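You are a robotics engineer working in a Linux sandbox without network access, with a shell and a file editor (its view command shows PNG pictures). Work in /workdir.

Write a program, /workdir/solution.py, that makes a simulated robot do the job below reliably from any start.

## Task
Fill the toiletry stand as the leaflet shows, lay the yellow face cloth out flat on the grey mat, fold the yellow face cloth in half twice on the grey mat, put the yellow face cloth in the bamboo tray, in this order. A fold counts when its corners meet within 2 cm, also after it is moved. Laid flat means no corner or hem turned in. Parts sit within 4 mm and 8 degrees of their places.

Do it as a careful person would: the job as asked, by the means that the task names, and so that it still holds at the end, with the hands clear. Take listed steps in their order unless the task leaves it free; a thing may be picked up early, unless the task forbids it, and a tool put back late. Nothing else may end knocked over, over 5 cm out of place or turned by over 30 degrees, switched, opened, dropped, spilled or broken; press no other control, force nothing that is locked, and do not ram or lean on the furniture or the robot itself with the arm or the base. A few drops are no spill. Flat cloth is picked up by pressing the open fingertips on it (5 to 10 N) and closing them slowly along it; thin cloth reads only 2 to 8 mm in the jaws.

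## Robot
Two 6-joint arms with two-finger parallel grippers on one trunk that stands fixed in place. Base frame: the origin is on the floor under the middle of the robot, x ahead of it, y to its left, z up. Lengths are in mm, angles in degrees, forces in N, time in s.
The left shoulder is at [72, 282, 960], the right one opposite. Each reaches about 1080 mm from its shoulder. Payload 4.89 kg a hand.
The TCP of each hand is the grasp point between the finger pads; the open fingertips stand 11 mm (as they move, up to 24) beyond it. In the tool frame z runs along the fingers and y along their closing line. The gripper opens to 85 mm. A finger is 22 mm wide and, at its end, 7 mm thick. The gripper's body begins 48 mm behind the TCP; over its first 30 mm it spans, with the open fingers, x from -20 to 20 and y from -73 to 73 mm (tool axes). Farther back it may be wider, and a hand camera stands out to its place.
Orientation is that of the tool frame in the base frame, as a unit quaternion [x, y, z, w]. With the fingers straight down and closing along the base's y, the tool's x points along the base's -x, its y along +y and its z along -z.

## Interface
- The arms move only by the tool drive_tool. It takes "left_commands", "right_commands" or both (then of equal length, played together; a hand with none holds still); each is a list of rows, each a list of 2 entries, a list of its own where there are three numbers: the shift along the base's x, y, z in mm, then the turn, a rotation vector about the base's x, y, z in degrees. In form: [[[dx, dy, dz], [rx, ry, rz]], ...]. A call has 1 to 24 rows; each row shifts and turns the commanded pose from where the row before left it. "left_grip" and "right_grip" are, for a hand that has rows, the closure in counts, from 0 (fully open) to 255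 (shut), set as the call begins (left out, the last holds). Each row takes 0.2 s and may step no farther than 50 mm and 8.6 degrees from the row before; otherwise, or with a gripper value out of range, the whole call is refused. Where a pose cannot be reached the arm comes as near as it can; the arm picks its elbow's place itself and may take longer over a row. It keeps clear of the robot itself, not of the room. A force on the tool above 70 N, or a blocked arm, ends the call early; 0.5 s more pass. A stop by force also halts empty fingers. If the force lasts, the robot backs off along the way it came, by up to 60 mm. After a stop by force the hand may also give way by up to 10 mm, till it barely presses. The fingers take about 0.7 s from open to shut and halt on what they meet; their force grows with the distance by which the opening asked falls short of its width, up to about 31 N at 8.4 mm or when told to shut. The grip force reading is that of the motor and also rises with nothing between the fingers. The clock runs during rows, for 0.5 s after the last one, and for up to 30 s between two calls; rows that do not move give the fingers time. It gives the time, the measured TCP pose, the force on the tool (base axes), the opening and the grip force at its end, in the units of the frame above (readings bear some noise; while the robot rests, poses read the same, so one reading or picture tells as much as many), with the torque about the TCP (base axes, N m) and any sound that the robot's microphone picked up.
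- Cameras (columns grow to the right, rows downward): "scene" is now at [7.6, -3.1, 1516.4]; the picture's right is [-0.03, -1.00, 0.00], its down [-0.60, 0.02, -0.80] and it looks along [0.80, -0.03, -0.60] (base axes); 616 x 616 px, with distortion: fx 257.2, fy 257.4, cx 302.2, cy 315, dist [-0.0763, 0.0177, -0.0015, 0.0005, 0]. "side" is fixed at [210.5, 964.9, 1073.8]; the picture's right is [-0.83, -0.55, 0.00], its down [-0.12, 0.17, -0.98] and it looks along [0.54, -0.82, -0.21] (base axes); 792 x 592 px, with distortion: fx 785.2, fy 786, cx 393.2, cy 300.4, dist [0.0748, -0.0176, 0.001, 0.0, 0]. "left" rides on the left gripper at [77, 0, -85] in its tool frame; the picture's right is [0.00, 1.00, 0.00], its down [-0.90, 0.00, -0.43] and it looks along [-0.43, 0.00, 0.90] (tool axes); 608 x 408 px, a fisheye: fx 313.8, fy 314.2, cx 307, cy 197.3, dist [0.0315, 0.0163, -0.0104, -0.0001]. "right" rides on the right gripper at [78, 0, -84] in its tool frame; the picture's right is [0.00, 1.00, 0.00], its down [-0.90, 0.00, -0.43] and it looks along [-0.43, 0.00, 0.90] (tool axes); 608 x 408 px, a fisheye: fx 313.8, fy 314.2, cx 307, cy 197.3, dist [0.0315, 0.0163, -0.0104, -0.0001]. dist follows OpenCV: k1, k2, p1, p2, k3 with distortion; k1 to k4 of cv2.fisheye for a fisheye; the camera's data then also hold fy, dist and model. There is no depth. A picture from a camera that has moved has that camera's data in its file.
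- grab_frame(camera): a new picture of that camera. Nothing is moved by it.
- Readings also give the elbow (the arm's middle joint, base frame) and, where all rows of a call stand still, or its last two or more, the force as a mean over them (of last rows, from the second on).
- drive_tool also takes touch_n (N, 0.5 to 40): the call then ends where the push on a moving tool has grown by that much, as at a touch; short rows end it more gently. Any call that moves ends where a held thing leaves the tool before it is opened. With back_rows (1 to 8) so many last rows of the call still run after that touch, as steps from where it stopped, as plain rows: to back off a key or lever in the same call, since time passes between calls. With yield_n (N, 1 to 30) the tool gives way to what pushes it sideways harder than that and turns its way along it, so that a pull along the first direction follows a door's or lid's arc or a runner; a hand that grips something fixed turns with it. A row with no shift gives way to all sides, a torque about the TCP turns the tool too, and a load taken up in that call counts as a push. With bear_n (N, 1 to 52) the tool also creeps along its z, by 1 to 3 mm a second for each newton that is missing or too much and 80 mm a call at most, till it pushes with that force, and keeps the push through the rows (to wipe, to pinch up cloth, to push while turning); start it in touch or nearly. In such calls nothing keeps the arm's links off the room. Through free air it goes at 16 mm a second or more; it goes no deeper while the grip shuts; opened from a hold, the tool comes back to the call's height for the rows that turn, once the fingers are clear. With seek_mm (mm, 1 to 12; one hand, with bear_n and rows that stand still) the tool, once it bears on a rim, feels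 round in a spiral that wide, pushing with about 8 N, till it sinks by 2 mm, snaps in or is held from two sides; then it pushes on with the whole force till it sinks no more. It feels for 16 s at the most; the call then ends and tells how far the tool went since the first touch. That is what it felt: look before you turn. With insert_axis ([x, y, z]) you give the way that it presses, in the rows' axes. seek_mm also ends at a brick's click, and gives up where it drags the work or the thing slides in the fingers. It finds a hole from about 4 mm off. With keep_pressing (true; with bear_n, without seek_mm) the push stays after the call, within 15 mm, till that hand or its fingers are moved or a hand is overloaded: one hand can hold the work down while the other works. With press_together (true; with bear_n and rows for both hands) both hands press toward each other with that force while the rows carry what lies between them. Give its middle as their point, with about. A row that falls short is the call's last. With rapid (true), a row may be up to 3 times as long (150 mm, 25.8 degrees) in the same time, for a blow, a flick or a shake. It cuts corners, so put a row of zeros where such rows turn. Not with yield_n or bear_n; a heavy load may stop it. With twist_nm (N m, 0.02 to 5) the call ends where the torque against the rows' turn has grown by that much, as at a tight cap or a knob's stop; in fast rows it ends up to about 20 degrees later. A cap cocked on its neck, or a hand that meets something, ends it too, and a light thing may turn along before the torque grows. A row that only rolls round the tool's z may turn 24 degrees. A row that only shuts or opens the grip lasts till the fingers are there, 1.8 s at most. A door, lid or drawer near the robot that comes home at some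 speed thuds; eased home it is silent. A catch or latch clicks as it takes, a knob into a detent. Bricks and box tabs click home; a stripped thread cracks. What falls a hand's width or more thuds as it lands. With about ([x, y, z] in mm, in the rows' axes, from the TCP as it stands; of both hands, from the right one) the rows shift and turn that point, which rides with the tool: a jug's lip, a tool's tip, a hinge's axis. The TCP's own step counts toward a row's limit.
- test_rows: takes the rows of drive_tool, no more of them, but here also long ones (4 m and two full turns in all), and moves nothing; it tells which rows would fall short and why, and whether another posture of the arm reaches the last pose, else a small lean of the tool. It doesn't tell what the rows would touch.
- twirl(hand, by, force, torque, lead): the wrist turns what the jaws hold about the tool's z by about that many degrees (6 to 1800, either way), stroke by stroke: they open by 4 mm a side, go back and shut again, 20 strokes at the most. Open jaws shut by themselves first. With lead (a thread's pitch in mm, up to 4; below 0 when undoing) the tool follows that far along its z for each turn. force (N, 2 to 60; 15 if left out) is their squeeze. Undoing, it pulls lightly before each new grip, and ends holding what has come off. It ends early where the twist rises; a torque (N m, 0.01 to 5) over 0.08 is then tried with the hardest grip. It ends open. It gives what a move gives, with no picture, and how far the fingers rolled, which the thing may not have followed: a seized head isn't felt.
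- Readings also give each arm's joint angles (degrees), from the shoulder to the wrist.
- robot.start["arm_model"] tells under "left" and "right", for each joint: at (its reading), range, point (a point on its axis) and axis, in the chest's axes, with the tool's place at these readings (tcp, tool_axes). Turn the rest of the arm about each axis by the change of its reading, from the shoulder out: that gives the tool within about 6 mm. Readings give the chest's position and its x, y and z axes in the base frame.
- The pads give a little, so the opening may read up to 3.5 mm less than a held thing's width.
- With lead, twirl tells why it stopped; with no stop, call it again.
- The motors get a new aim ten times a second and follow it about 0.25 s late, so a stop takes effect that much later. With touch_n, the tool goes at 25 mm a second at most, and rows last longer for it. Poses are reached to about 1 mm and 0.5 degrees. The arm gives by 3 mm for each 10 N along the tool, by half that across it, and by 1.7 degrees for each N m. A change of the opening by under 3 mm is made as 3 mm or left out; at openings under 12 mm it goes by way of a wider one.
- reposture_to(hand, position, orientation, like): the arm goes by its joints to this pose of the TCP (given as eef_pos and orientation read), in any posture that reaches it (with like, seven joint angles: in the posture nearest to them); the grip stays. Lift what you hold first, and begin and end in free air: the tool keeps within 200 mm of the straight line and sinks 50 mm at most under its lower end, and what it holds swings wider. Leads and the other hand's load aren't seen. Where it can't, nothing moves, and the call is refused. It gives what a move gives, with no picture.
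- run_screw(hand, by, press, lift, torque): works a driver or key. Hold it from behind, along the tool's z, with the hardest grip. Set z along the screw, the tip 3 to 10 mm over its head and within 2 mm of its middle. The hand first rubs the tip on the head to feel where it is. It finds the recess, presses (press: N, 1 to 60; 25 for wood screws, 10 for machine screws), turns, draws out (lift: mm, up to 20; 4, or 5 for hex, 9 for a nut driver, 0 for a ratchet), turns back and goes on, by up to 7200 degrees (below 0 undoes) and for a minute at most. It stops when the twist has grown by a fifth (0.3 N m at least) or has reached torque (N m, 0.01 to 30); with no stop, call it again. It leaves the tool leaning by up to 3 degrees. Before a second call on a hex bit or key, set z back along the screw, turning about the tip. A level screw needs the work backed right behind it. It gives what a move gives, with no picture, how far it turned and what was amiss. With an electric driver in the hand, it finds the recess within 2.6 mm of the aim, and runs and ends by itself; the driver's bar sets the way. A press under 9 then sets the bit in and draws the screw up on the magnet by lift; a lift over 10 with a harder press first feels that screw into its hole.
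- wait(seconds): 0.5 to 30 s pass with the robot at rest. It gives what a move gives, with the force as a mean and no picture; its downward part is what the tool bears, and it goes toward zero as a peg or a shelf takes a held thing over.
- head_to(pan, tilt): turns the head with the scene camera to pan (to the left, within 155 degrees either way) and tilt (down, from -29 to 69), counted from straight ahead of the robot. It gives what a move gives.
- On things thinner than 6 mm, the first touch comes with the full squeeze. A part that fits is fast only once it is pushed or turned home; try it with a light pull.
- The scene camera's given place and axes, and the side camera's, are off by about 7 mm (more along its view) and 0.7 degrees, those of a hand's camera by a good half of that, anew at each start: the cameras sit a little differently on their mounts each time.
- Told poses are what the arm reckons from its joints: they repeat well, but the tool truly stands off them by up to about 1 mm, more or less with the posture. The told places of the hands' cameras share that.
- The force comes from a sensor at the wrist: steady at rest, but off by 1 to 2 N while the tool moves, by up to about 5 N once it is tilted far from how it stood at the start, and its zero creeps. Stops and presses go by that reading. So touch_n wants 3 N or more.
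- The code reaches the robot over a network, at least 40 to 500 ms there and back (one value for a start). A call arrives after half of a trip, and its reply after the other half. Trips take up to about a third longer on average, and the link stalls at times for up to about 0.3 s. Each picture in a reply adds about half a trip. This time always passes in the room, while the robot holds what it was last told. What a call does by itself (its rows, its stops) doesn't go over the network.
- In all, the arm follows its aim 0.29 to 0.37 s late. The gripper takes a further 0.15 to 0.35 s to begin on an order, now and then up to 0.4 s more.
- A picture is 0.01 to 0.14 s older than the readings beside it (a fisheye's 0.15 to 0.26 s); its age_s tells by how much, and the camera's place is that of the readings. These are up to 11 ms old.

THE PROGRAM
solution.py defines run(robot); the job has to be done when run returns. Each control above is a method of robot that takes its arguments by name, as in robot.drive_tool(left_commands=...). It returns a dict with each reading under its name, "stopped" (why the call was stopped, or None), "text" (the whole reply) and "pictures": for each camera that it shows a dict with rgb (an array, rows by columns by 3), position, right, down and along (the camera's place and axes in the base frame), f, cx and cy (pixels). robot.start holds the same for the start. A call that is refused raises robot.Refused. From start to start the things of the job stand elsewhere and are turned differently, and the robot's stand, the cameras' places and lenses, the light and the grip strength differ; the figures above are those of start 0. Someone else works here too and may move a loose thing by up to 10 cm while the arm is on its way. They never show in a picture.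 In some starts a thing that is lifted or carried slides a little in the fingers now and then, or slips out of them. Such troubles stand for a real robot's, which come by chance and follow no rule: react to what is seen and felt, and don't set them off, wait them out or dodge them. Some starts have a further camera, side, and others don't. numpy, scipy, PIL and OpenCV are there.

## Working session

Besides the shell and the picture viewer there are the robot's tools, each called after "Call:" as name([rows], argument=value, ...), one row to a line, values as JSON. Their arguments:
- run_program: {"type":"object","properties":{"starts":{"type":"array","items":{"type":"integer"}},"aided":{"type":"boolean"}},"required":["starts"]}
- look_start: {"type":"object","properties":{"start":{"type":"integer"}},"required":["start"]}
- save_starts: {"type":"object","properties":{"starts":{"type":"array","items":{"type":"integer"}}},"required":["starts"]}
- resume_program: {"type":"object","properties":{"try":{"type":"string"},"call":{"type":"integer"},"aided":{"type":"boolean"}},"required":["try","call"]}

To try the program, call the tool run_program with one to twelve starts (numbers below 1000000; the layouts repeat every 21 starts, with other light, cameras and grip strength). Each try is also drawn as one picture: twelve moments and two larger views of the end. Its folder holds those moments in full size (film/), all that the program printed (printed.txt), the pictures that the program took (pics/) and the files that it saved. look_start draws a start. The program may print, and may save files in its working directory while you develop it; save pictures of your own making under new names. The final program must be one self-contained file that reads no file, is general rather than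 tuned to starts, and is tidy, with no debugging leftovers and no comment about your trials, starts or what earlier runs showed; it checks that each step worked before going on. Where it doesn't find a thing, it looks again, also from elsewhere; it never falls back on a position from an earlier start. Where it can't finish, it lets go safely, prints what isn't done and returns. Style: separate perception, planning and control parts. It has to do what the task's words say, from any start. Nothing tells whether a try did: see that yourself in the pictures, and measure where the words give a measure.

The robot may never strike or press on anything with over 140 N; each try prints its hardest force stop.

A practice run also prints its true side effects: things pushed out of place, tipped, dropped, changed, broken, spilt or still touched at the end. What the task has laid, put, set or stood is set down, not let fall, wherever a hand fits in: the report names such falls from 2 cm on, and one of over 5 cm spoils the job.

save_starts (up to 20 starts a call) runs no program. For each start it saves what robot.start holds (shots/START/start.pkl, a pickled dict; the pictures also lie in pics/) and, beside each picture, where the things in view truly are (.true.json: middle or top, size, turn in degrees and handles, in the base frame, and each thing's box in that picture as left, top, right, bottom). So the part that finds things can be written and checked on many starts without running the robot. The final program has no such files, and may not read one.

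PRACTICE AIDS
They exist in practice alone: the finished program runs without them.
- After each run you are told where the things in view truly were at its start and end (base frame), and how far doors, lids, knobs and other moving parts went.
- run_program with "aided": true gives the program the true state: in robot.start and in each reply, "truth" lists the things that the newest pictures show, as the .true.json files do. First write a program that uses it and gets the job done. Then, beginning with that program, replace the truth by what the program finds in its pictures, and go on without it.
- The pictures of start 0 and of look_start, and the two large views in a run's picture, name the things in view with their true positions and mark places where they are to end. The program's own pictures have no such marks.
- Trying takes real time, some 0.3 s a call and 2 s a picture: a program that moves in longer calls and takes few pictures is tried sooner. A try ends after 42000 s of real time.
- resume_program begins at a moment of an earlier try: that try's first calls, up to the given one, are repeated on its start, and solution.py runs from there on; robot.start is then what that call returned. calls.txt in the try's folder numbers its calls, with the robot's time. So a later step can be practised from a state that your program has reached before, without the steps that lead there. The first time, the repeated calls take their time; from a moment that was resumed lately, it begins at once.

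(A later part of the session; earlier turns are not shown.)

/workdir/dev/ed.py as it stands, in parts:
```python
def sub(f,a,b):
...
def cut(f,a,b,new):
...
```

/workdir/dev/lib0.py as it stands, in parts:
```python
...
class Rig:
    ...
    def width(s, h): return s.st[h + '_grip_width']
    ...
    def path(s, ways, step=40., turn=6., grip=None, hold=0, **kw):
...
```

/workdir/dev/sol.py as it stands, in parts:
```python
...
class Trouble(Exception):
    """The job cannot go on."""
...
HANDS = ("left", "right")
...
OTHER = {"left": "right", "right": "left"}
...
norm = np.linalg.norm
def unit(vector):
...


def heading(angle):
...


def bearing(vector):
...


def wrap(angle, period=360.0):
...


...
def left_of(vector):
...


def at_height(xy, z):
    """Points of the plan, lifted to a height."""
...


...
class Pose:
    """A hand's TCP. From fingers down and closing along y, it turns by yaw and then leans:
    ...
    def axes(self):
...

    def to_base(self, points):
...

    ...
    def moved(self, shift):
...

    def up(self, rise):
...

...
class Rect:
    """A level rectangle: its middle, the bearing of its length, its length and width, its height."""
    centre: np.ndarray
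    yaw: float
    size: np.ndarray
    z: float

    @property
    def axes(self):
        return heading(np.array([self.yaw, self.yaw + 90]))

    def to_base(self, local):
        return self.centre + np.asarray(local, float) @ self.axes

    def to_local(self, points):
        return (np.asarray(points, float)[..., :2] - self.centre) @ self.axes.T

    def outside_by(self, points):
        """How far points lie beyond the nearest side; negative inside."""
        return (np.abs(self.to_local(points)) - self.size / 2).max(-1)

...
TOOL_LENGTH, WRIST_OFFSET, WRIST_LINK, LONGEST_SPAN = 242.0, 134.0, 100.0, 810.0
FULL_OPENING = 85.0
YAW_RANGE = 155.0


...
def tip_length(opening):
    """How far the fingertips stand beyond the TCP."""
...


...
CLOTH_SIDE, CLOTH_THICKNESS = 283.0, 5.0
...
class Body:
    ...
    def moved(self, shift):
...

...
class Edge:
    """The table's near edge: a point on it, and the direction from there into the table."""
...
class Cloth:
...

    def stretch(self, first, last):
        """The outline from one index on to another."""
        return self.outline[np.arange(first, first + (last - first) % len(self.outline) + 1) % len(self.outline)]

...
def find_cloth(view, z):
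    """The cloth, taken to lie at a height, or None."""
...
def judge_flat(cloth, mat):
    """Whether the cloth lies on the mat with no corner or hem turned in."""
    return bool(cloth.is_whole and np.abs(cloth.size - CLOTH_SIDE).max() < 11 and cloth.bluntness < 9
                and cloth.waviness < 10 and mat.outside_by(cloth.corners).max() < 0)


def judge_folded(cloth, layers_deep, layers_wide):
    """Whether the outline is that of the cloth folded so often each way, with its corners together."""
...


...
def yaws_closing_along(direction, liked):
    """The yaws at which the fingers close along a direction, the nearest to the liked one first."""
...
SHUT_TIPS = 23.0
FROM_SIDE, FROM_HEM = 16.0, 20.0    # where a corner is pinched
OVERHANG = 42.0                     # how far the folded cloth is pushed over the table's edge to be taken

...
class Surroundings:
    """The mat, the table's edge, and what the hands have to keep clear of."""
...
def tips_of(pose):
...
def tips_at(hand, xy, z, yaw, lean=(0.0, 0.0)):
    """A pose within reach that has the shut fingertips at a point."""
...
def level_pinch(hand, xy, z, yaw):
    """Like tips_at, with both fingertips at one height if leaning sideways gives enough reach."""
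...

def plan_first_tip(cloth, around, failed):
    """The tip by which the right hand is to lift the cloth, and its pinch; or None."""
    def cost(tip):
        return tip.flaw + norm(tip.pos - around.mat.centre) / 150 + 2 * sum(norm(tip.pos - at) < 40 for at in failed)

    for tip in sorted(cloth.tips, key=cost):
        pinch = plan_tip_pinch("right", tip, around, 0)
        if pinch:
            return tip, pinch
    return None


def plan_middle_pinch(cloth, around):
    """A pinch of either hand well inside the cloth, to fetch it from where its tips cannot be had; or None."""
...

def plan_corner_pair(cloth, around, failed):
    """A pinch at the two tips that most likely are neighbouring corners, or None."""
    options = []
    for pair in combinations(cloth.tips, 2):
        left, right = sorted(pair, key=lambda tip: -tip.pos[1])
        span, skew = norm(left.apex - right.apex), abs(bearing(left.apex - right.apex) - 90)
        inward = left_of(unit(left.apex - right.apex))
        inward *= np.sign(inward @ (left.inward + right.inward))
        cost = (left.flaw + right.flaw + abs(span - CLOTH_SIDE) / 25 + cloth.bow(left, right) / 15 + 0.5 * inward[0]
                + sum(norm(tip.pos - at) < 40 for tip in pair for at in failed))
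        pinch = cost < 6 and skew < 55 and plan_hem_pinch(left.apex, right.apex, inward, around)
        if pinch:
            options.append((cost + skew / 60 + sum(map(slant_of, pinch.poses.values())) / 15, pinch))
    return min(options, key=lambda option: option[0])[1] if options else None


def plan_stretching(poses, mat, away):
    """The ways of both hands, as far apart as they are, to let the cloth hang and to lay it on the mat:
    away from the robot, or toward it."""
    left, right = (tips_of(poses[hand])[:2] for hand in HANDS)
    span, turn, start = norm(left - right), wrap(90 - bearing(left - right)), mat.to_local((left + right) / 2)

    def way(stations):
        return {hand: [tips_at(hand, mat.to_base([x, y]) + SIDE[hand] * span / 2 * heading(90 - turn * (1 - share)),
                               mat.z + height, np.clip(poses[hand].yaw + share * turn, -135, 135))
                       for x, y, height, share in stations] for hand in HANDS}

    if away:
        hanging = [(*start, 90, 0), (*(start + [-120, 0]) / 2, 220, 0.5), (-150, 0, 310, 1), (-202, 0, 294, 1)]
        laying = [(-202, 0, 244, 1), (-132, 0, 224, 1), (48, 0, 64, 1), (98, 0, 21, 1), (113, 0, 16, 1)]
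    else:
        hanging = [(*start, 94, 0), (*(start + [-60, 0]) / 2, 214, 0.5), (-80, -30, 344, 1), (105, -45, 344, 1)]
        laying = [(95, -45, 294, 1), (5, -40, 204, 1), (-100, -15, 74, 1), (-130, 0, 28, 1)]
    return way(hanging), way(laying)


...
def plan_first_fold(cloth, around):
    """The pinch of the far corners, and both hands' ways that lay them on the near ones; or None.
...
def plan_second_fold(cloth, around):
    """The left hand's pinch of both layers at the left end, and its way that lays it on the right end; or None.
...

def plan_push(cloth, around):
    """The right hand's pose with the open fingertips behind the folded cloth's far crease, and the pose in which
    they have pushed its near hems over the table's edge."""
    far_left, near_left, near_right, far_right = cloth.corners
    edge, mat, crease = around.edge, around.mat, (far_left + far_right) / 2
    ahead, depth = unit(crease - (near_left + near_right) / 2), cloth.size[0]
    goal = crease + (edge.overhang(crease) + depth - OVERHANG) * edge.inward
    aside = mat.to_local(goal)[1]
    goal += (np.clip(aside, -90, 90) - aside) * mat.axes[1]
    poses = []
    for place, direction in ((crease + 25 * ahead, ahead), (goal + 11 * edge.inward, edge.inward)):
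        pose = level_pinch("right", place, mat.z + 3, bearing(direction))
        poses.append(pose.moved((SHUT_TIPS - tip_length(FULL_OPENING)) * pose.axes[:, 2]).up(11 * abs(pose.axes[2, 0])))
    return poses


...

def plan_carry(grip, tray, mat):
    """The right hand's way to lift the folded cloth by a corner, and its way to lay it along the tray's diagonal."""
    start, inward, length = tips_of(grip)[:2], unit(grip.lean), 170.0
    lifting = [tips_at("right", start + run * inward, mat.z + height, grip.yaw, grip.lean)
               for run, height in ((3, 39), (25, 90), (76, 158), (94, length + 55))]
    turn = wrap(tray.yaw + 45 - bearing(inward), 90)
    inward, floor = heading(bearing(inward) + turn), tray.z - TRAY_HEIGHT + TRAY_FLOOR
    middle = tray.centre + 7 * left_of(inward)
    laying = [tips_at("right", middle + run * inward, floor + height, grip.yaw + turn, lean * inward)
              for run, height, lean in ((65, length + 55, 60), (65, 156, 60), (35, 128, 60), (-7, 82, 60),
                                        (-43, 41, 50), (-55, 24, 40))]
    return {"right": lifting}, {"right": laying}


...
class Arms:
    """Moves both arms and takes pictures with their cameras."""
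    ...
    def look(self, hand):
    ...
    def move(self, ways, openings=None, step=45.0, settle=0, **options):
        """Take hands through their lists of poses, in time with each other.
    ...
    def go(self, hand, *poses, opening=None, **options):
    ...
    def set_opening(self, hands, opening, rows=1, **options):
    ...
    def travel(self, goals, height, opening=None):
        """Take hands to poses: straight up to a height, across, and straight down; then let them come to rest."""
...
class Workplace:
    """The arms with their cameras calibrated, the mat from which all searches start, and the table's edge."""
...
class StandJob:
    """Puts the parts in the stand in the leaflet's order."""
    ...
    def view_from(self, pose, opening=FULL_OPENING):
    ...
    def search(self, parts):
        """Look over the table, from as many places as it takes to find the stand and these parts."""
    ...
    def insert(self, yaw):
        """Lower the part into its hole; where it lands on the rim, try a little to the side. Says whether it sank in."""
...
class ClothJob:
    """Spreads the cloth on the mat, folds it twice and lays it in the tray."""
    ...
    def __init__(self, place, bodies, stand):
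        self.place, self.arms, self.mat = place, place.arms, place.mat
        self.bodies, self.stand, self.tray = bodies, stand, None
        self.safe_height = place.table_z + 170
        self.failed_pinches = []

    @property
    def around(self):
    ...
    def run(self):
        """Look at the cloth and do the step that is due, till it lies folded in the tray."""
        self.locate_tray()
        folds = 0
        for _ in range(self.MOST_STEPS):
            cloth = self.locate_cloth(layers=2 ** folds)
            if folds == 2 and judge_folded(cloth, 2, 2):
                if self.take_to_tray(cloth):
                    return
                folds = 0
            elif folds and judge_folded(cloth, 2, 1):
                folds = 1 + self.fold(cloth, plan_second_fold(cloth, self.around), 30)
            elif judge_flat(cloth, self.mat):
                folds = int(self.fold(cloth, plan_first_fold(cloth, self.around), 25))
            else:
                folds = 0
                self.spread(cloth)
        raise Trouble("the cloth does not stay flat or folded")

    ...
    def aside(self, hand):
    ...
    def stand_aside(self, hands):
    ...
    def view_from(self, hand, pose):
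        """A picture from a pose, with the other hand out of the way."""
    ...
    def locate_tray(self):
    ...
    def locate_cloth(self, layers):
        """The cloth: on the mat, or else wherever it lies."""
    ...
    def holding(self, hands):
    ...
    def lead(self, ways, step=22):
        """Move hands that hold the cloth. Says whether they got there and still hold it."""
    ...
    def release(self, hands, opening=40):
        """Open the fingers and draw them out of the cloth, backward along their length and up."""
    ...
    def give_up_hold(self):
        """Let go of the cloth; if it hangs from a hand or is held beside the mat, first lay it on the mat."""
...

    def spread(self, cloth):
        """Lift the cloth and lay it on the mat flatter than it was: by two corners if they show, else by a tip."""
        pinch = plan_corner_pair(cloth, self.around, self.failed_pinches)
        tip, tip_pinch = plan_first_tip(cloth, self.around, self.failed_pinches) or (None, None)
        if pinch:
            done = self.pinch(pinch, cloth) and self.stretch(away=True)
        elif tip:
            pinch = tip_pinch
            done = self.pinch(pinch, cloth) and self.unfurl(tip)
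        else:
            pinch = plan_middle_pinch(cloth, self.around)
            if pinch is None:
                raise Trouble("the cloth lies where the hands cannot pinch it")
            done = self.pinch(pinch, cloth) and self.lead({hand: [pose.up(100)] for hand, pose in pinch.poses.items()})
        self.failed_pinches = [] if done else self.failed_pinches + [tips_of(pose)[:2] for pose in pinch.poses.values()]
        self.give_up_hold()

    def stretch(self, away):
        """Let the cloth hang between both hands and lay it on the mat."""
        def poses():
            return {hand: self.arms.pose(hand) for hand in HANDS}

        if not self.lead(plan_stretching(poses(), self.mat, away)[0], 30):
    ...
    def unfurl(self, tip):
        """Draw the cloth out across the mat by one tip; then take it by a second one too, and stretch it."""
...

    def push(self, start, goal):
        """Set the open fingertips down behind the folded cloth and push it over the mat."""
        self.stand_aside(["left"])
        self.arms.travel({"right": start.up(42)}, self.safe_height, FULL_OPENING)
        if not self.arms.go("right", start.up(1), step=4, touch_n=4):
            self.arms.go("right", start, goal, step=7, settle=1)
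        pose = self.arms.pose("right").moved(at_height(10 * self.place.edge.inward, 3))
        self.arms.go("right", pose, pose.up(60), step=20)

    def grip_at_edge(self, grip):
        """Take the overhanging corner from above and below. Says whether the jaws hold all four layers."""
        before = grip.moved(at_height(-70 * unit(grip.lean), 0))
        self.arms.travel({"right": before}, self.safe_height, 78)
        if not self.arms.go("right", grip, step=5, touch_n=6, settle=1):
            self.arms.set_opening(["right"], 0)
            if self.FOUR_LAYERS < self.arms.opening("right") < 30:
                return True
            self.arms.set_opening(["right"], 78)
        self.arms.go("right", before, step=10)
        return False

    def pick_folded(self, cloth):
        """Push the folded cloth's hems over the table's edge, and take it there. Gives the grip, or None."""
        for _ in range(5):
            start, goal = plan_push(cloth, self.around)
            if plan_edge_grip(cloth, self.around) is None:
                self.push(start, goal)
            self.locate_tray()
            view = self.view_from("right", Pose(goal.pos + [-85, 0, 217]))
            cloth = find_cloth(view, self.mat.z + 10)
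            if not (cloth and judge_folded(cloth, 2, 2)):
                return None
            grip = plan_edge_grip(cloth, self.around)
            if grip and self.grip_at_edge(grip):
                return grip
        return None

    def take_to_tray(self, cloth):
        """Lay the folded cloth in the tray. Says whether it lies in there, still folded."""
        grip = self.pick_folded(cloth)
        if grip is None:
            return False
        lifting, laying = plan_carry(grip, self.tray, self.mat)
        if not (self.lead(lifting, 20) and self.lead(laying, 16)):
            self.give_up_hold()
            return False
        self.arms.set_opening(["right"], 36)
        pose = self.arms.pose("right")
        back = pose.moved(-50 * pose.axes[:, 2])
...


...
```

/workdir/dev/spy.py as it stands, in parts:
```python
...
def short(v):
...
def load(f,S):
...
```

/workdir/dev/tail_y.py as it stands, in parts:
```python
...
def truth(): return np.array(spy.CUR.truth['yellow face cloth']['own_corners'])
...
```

View /tmp/m.png

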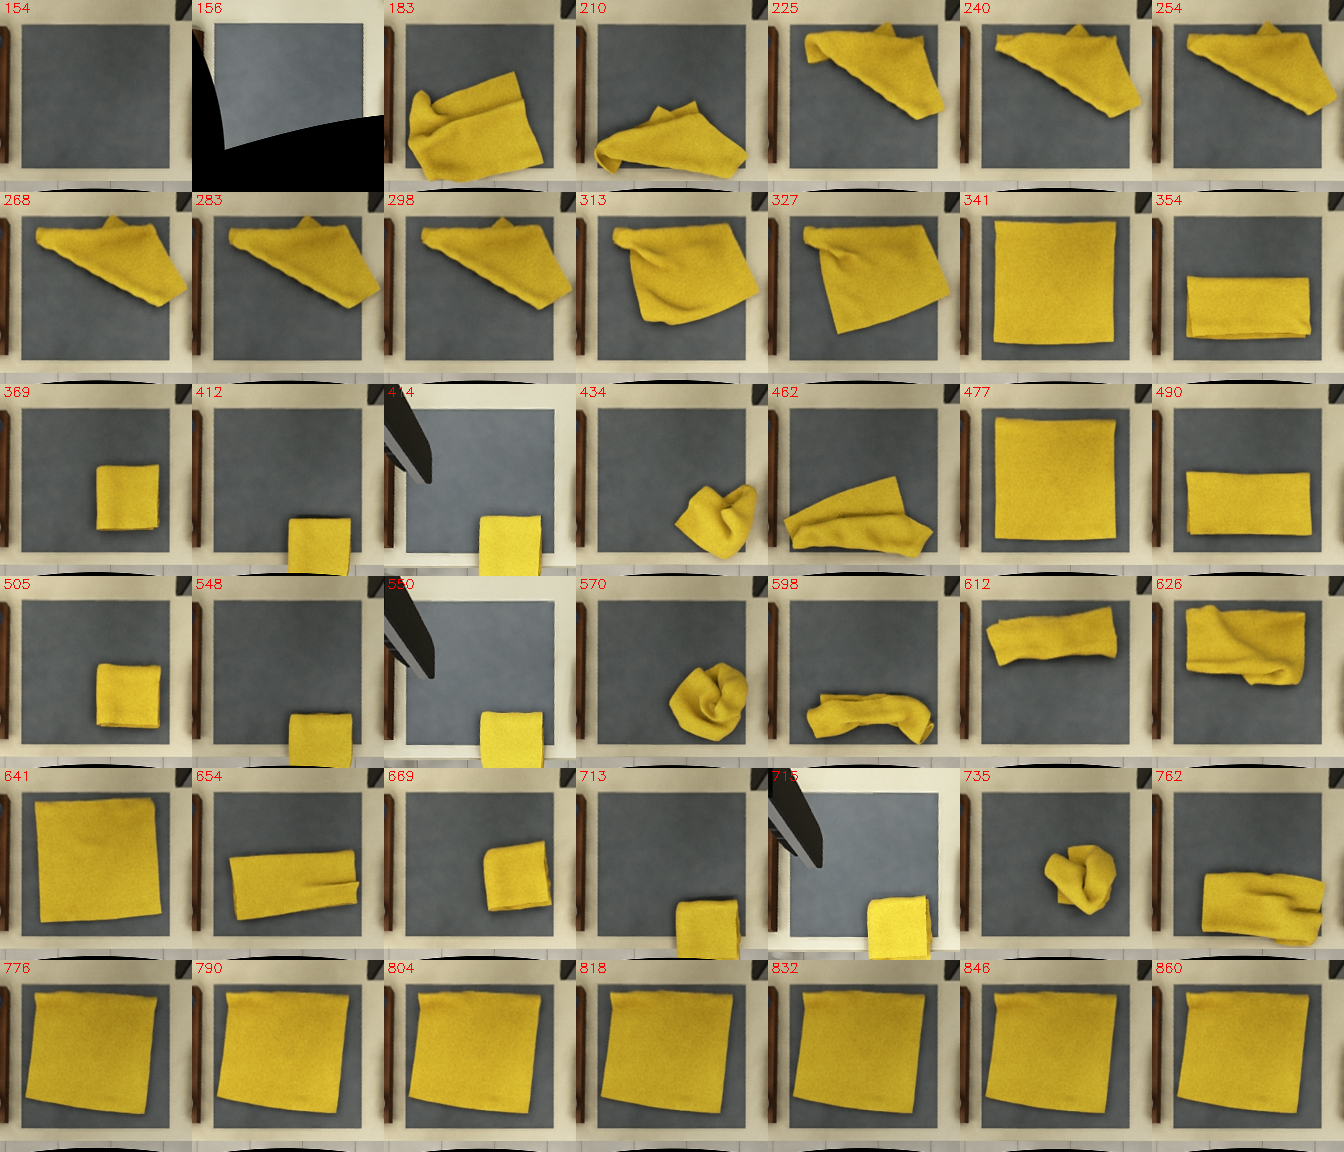

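```bash
cd /workdir/dev; cp -r src src_bak2; python3 - <<'E'
from ed import *
f='32_plan_cloth.py'
sub(f,"OVERHANG = 42.0                     # how far the folded cloth is pushed over the table's edge to be taken","OVERHANG = 38.0                     # how far the folded cloth's corner is pushed over the table's edge")
cut(f,"def plan_push(","def plan_carry(",'''def plan_push(quarter, around):
    """The right hand's way, with the open fingertips behind the first crease, that pushes and turns the folded
    cloth till its loose corner points over the table's edge. The corners begin with that one."""
    edge, mat, middle = around.edge, around.mat, quarter.mean(0)
    crease = (quarter[1] + quarter[2]) / 2
    turn = wrap(bearing(edge.inward) - bearing(middle - quarter[0]))
    ahead = bearing(-left_of(quarter[2] - quarter[1]))
    run = max(0.0, edge.overhang(middle) + norm(middle - quarter[0]) - OVERHANG, key=lambda run: -run)
    way = heading(np.clip(wrap(ahead + turn * 0.65 - bearing(edge.inward)), -50, 50) + bearing(edge.inward))
    shift = run * way / (way @ edge.inward)
    poses = []
    for share, gap in ((0, 25), (0, 6), (0.25, 6), (0.5, 6), (0.75, 6), (1, 6)):
        yaw = ahead + share * turn
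        pose = level_pinch("right", middle + share * shift + (norm(crease - middle) + gap) * heading(yaw), mat.z + 3, yaw)
        poses.append(pose.moved((SHUT_TIPS - tip_length(FULL_OPENING)) * pose.axes[:, 2]).up(11 * abs(pose.axes[2, 0])))
    return poses


def plan_edge_grip(quarter, around):
    """The right hand's pose with one finger under the loose corner and one over it; None unless it overhangs enough."""
    corner, inward = quarter[0], unit(quarter[2] - quarter[0])
    overhang = around.edge.overhang(corner)
    if overhang < OVERHANG - 7:
        return None
    place = corner + min(40, overhang + 2) * inward + 5 * left_of(inward)
    return tips_at("right", place, around.mat.z + 6, yaws_closing_along(inward, -90)[0], 60 * inward)


''')
sub(f,"    run = max(0.0, edge.overhang(middle) + norm(middle - quarter[0]) - OVERHANG, key=lambda run: -run)\n","    run = min(0.0, edge.overhang(middle) + norm(middle - quarter[0]) - OVERHANG)\n")
sub(f,"    turn = wrap(tray.yaw + 45 - bearing(inward), 90)\n","    turn = wrap(tray.yaw + 25 - bearing(inward), 90) + 20\n")
sub(f,"def plan_first_tip(cloth, around, failed):","def plan_first_tip(cloth, around, shunned):")
sub(f,"2 * sum(norm(tip.pos - at) < 40 for at in failed)","2 * sum(norm(tip.pos - at) < 55 for at in shunned)")
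sub(f,"def plan_corner_pair(cloth, around, failed):","def plan_corner_pair(cloth, around, shunned):")
sub(f,"+ sum(norm(tip.pos - at) < 40 for tip in pair for at in failed))","+ 1.2 * sum(norm(tip.pos - at) < 55 for tip in pair for at in shunned))")
sub(f,"def plan_stretching(",'''def plan_close_look(corner, inward, z):
    """A hand's pose that has its camera straight over a corner of the cloth."""
    pose = Pose(at_height(corner, z + 170), bearing(inward), -10 * inward)
    return pose.moved(pose.pos - pose.to_base(CAMERA_PLACE))


def plan_stretching(''')
sub('10_base.py',"FULL_OPENING = 85.0\n","FULL_OPENING = 85.0\nCAMERA_PLACE = (77.0, 0.0, -85.0)\n")
f='24_cloth.py'
sub(f,'''    @property
    def size(self):
        """The figure's depth (from near to far) and width."""
        sides = norm(self.corners - np.roll(self.corners, -1, 0), axis=1)
        return np.array([sides[0] + sides[2], sides[1] + sides[3]]) / 2
''','''    def corners_from(self, direction):
        """The figure's corners, counter-clockwise from the one that lies farthest in a direction."""
        return np.roll(self.corners, -np.argmax(self.corners @ direction), 0)

    @property
    def sides(self):
        """The lengths of the figure's sides: left, near, right, far."""
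        return norm(self.corners - np.roll(self.corners, -1, 0), axis=1)

    @property
    def size(self):
        """The figure's depth (from near to far) and width."""
        return self.sides.reshape(2, 2).mean(0)
''')
sub('26_judge.py','''np.abs(cloth.size - CLOTH_SIDE).max() < 11 and cloth.bluntness < 9
''','''np.abs(cloth.sides - CLOTH_SIDE - 2).max() < 9 and cloth.bluntness < 9
''')
f='54_cloth.py'
sub(f,"        self.failed_pinches = []\n\n","        self.shunned, self.stretchings = [], 0    # places not to pinch again at once; stretchings in a row\n\n")
cut(f,"    def spread(","    def stretch(",'''    def spread(self, cloth):
        """Lift the cloth and lay it on the mat flatter than it was: by two corners if they show, else by a tip."""
        pinch = plan_corner_pair(cloth, self.around, self.shunned) if self.stretchings < 3 else None
        tip, tip_pinch = plan_first_tip(cloth, self.around, self.shunned) or (None, None)
        self.stretchings = self.stretchings + 1 if pinch else 0
        if pinch:
            done = self.pinch(pinch, cloth) and self.stretch(away=True)
        elif tip:
            pinch = tip_pinch
            done = self.pinch(pinch, cloth) and self.unfurl(tip)
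        else:
            pinch = plan_middle_pinch(cloth, self.around)
            if pinch is None:
                raise Trouble("the cloth lies where the hands cannot pinch it")
            done = self.pinch(pinch, cloth) and self.lead({hand: [pose.up(100)] for hand, pose in pinch.poses.items()})
        if done:
            self.shunned = [tips_of(self.arms.pose(hand))[:2] for hand in self.holding(HANDS)]
        else:
            self.shunned = self.shunned[-4:] + [tips_of(pose)[:2] for pose in pinch.poses.values()]
        self.give_up_hold()

''')
sub(f,"                folds = int(self.fold(cloth, plan_first_fold","                self.shunned, self.stretchings = [], 0\n                folds = int(self.fold(cloth, plan_first_fold")
cut(f,"    def push(","    def grip_at_edge(",'''    def push(self, way):
        """Set the open fingertips down behind the folded cloth and push it over the mat."""
        self.stand_aside(["left"])
        self.arms.travel({"right": way[0].up(42)}, self.safe_height, FULL_OPENING)
        if not self.arms.go("right", way[0].up(1), step=4, touch_n=4):
            self.arms.go("right", *way, step=7, settle=1)
        pose = self.arms.pose("right")
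        pose = pose.moved(at_height(12 * heading(pose.yaw), 3))
        self.arms.go("right", pose, pose.up(60), step=20)

''')
cut(f,"    def pick_folded(","    def take_to_tray(",'''    def pick_folded(self, cloth):
        """Push the corner where all layers end over the table's edge, and take it there. Gives the grip, or None."""
        quarter = cloth.corners_from(-self.mat.axes.sum(0))
        for _ in range(5):
            way = plan_push(quarter, self.around)
            if plan_edge_grip(quarter, self.around) is None:
                self.push(way)
            self.locate_tray()
            view = self.view_from("right", Pose(way[-1].pos + at_height(-70 * heading(way[-1].yaw), 217)))
            cloth = find_cloth(view, self.mat.z + 10)
            if not (cloth and judge_folded(cloth, 2, 2)):
                return None
            quarter = cloth.corners_from(-heading(way[-1].yaw + 45))
            grip = plan_edge_grip(quarter, self.around)
            if grip and self.grip_at_edge(grip):
                return grip
        return None

''')
E
cat > tail_loop.py <<'E'
import os
START=int(os.getcwd().split('start')[1]); COUNT=[0]
def close(self,hand,corner,inward,z): 
    self.arms.travel({hand:plan_close_look(corner,inward,z),OTHER[hand]:self.aside(OTHER[hand])},self.safe_height,FULL_OPENING); self.arms.look(hand)
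_release=ClothJob.release
def fold(self, cloth, plan, opening):
    if plan is None:
        self.spread(cloth); return False
    pinch, ways = plan
    if not (self.pinch(pinch, cloth) and self.lead(ways, 20)):
        self.give_up_hold(); return False
    hands=list(ways)
    if len(hands)==2: COUNT[0]+=1
    v=(COUNT[0]+START)%2; print('VAR',v)
    if v==0: self.release(hands, opening)
    else:
        self.arms.set_opening(hands, opening)
        self.arms.move({h:[self.arms.pose(h).moved(-10*self.arms.pose(h).axes[:,2])] for h in hands},step=10)
        self.release(hands, 46)
    return True
ClothJob.fold=fold
def run(robot):
    place = Workplace(Arms(robot))
    job = StandJob(place); job.search([])
    self = ClothJob(place, [], job.stand); self.locate_tray(); folds=0; m=self.mat
    while self.arms.state['t']<1500:
        cloth = self.locate_cloth(layers=2 ** folds)
        if folds == 2 and judge_folded(cloth, 2, 2):
            q=cloth.corners_from(-m.axes.sum(0)); close(self,'right',q[0],unit(q[2]-q[0]),m.z)
            if self.take_to_tray(cloth):
                c=find_cloth(self.arms.look('right'),self.tray.z-5); q=c.corners_from(-self.tray.axes.sum(0)); close(self,'right',q[0],unit(q[2]-q[0]),m.z)
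                print('INTRAY',self.tray.to_local(spy.CUR.truth['yellow face cloth']['centre']).round())
                if self.arms.state['t']>1250: break
            folds = 0
        elif folds and judge_folded(cloth, 2, 1):
            q=cloth.corners; close(self,'left',q[1],unit(q[0]-q[1]),m.z); close(self,'right',q[2],unit(q[3]-q[2]),m.z)
            folds = 1 + self.fold(cloth, plan_second_fold(cloth, self.around), 30)
        elif judge_flat(cloth, self.mat):
            self.shunned, self.stretchings = [], 0
            folds = int(self.fold(cloth, plan_first_fold(cloth, self.around), 25))
        else:
            folds = 0
            self.spread(cloth)
    print('Done')
E
python3 build.py lib; cat > /tmp/t.py <<'E'
import sys; sys.path.insert(0,'/workdir/dev')
import sol as S,spy,glob,numpy as np
f=[f for f in sorted(glob.glob('/workdir/runs/051_start25/v239*.pkl'))][0]
v=spy.load(f,S); c=S.find_cloth(v,761); q=c.corners_from(-v.mat.axes.sum(0)); print(q)
a=S.Surroundings(v.mat,S.Edge(v.mat.centre-[205,0],np.array([1.,0])),[],[])
for p in S.plan_push(q,a): print(spy.short(p))
print(spy.short(S.plan_close_look(q[0],S.unit(q[2]-q[0]),743)))
E
python3 /tmp/t.py
```

```text
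[[ 661.6 -148.1]
 [ 803.7 -140.1]
 [ 803.7    0.4]
 [ 663.     6.6]]
Pose([828.7 -70.2 756.7] y0 l[0. 0.])
Pose([809.7 -70.3 756.7] y0 l[0. 0.])
Pose([786.6 -73.2 756.7] y-12 l[ 0. -0.])
Pose([760.2 -75.5 756.7] y-24 l[ 0. -0.])
Pose([730.8 -76.4 756.7] y-36 l[ 0. -0.])
Pose([698.8 -75.4 756.7] y-47 l[ 0. -0.])
Pose([ 703.8 -104.   815.9] y46 l[-7. -7.])
```

```bash
cd /workdir/dev; wc -l src/*; cat tail_loop.py; cat build.py
```

```text
  213 src/10_base.py
  105 src/15_things.py
  278 src/20_view.py
  231 src/22_parts.py
  118 src/24_cloth.py
   23 src/26_judge.py
  141 src/30_plan_parts.py
  253 src/32_plan_cloth.py
   94 src/40_control.py
   55 src/50_job.py
  194 src/52_stand.py
  251 src/54_cloth.py
   29 src/60_run.py
 1985 total
import os
START=int(os.getcwd().split('start')[1]); COUNT=[0]
def close(self,hand,corner,inward,z): 
    self.arms.travel({hand:plan_close_look(corner,inward,z),OTHER[hand]:self.aside(OTHER[hand])},self.safe_height,FULL_OPENING); self.arms.look(hand)
_release=ClothJob.release
def fold(self, cloth, plan, opening):
    if plan is None:
        self.spread(cloth); return False
    pinch, ways = plan
    if not (self.pinch(pinch, cloth) and self.lead(ways, 20)):
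        self.give_up_hold(); return False
    hands=list(ways)
    if len(hands)==2: COUNT[0]+=1
    v=(COUNT[0]+START)%2; print('VAR',v)
    if v==0: self.release(hands, opening)
    else:
        self.arms.set_opening(hands, opening)
        self.arms.move({h:[self.arms.pose(h).moved(-10*self.arms.pose(h).axes[:,2])] for h in hands},step=10)
        self.release(hands, 46)
    return True
ClothJob.fold=fold
def run(robot):
    place = Workplace(Arms(robot))
    job = StandJob(place); job.search([])
    self = ClothJob(place, [], job.stand); self.locate_tray(); folds=0; m=self.mat
    while self.arms.state['t']<1500:
        cloth = self.locate_cloth(layers=2 ** folds)
        if folds == 2 and judge_folded(cloth, 2, 2):
            q=cloth.corners_from(-m.axes.sum(0)); close(self,'right',q[0],unit(q[2]-q[0]),m.z)
            if self.take_to_tray(cloth):
                c=find_cloth(self.arms.look('right'),self.tray.z-5); q=c.corners_from(-self.tray.axes.sum(0)); close(self,'right',q[0],unit(q[2]-q[0]),m.z)
                print('INTRAY',self.tray.to_local(spy.CUR.truth['yellow face cloth']['centre']).round())
                if self.arms.state['t']>1250: break
            folds = 0
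        elif folds and judge_folded(cloth, 2, 1):
            q=cloth.corners; close(self,'left',q[1],unit(q[0]-q[1]),m.z); close(self,'right',q[2],unit(q[3]-q[2]),m.z)
            folds = 1 + self.fold(cloth, plan_second_fold(cloth, self.around), 30)
        elif judge_flat(cloth, self.mat):
            self.shunned, self.stretchings = [], 0
            folds = int(self.fold(cloth, plan_first_fold(cloth, self.around), 25))
        else:
            folds = 0
            self.spread(cloth)
    print('Done')
"""build.py [final | tail.py] : concatenate the sources into solution.py"""
import sys,glob
src=''.join(open(f).read() for f in sorted(glob.glob('/workdir/dev/src/*.py')))
open('/workdir/dev/sol.py','w').write(src)
arg=sys.argv[1] if len(sys.argv)>1 else None
if arg=='lib': sys.exit()
if arg!='final':
    if arg: src+='\n\n'+open(arg).read()
    src+="\n\nimport sys; sys.path.insert(0, '/workdir/dev')\nimport spy\nrun = spy.wrap(run, globals())\n"
open('/workdir/solution.py','w').write(src)
```

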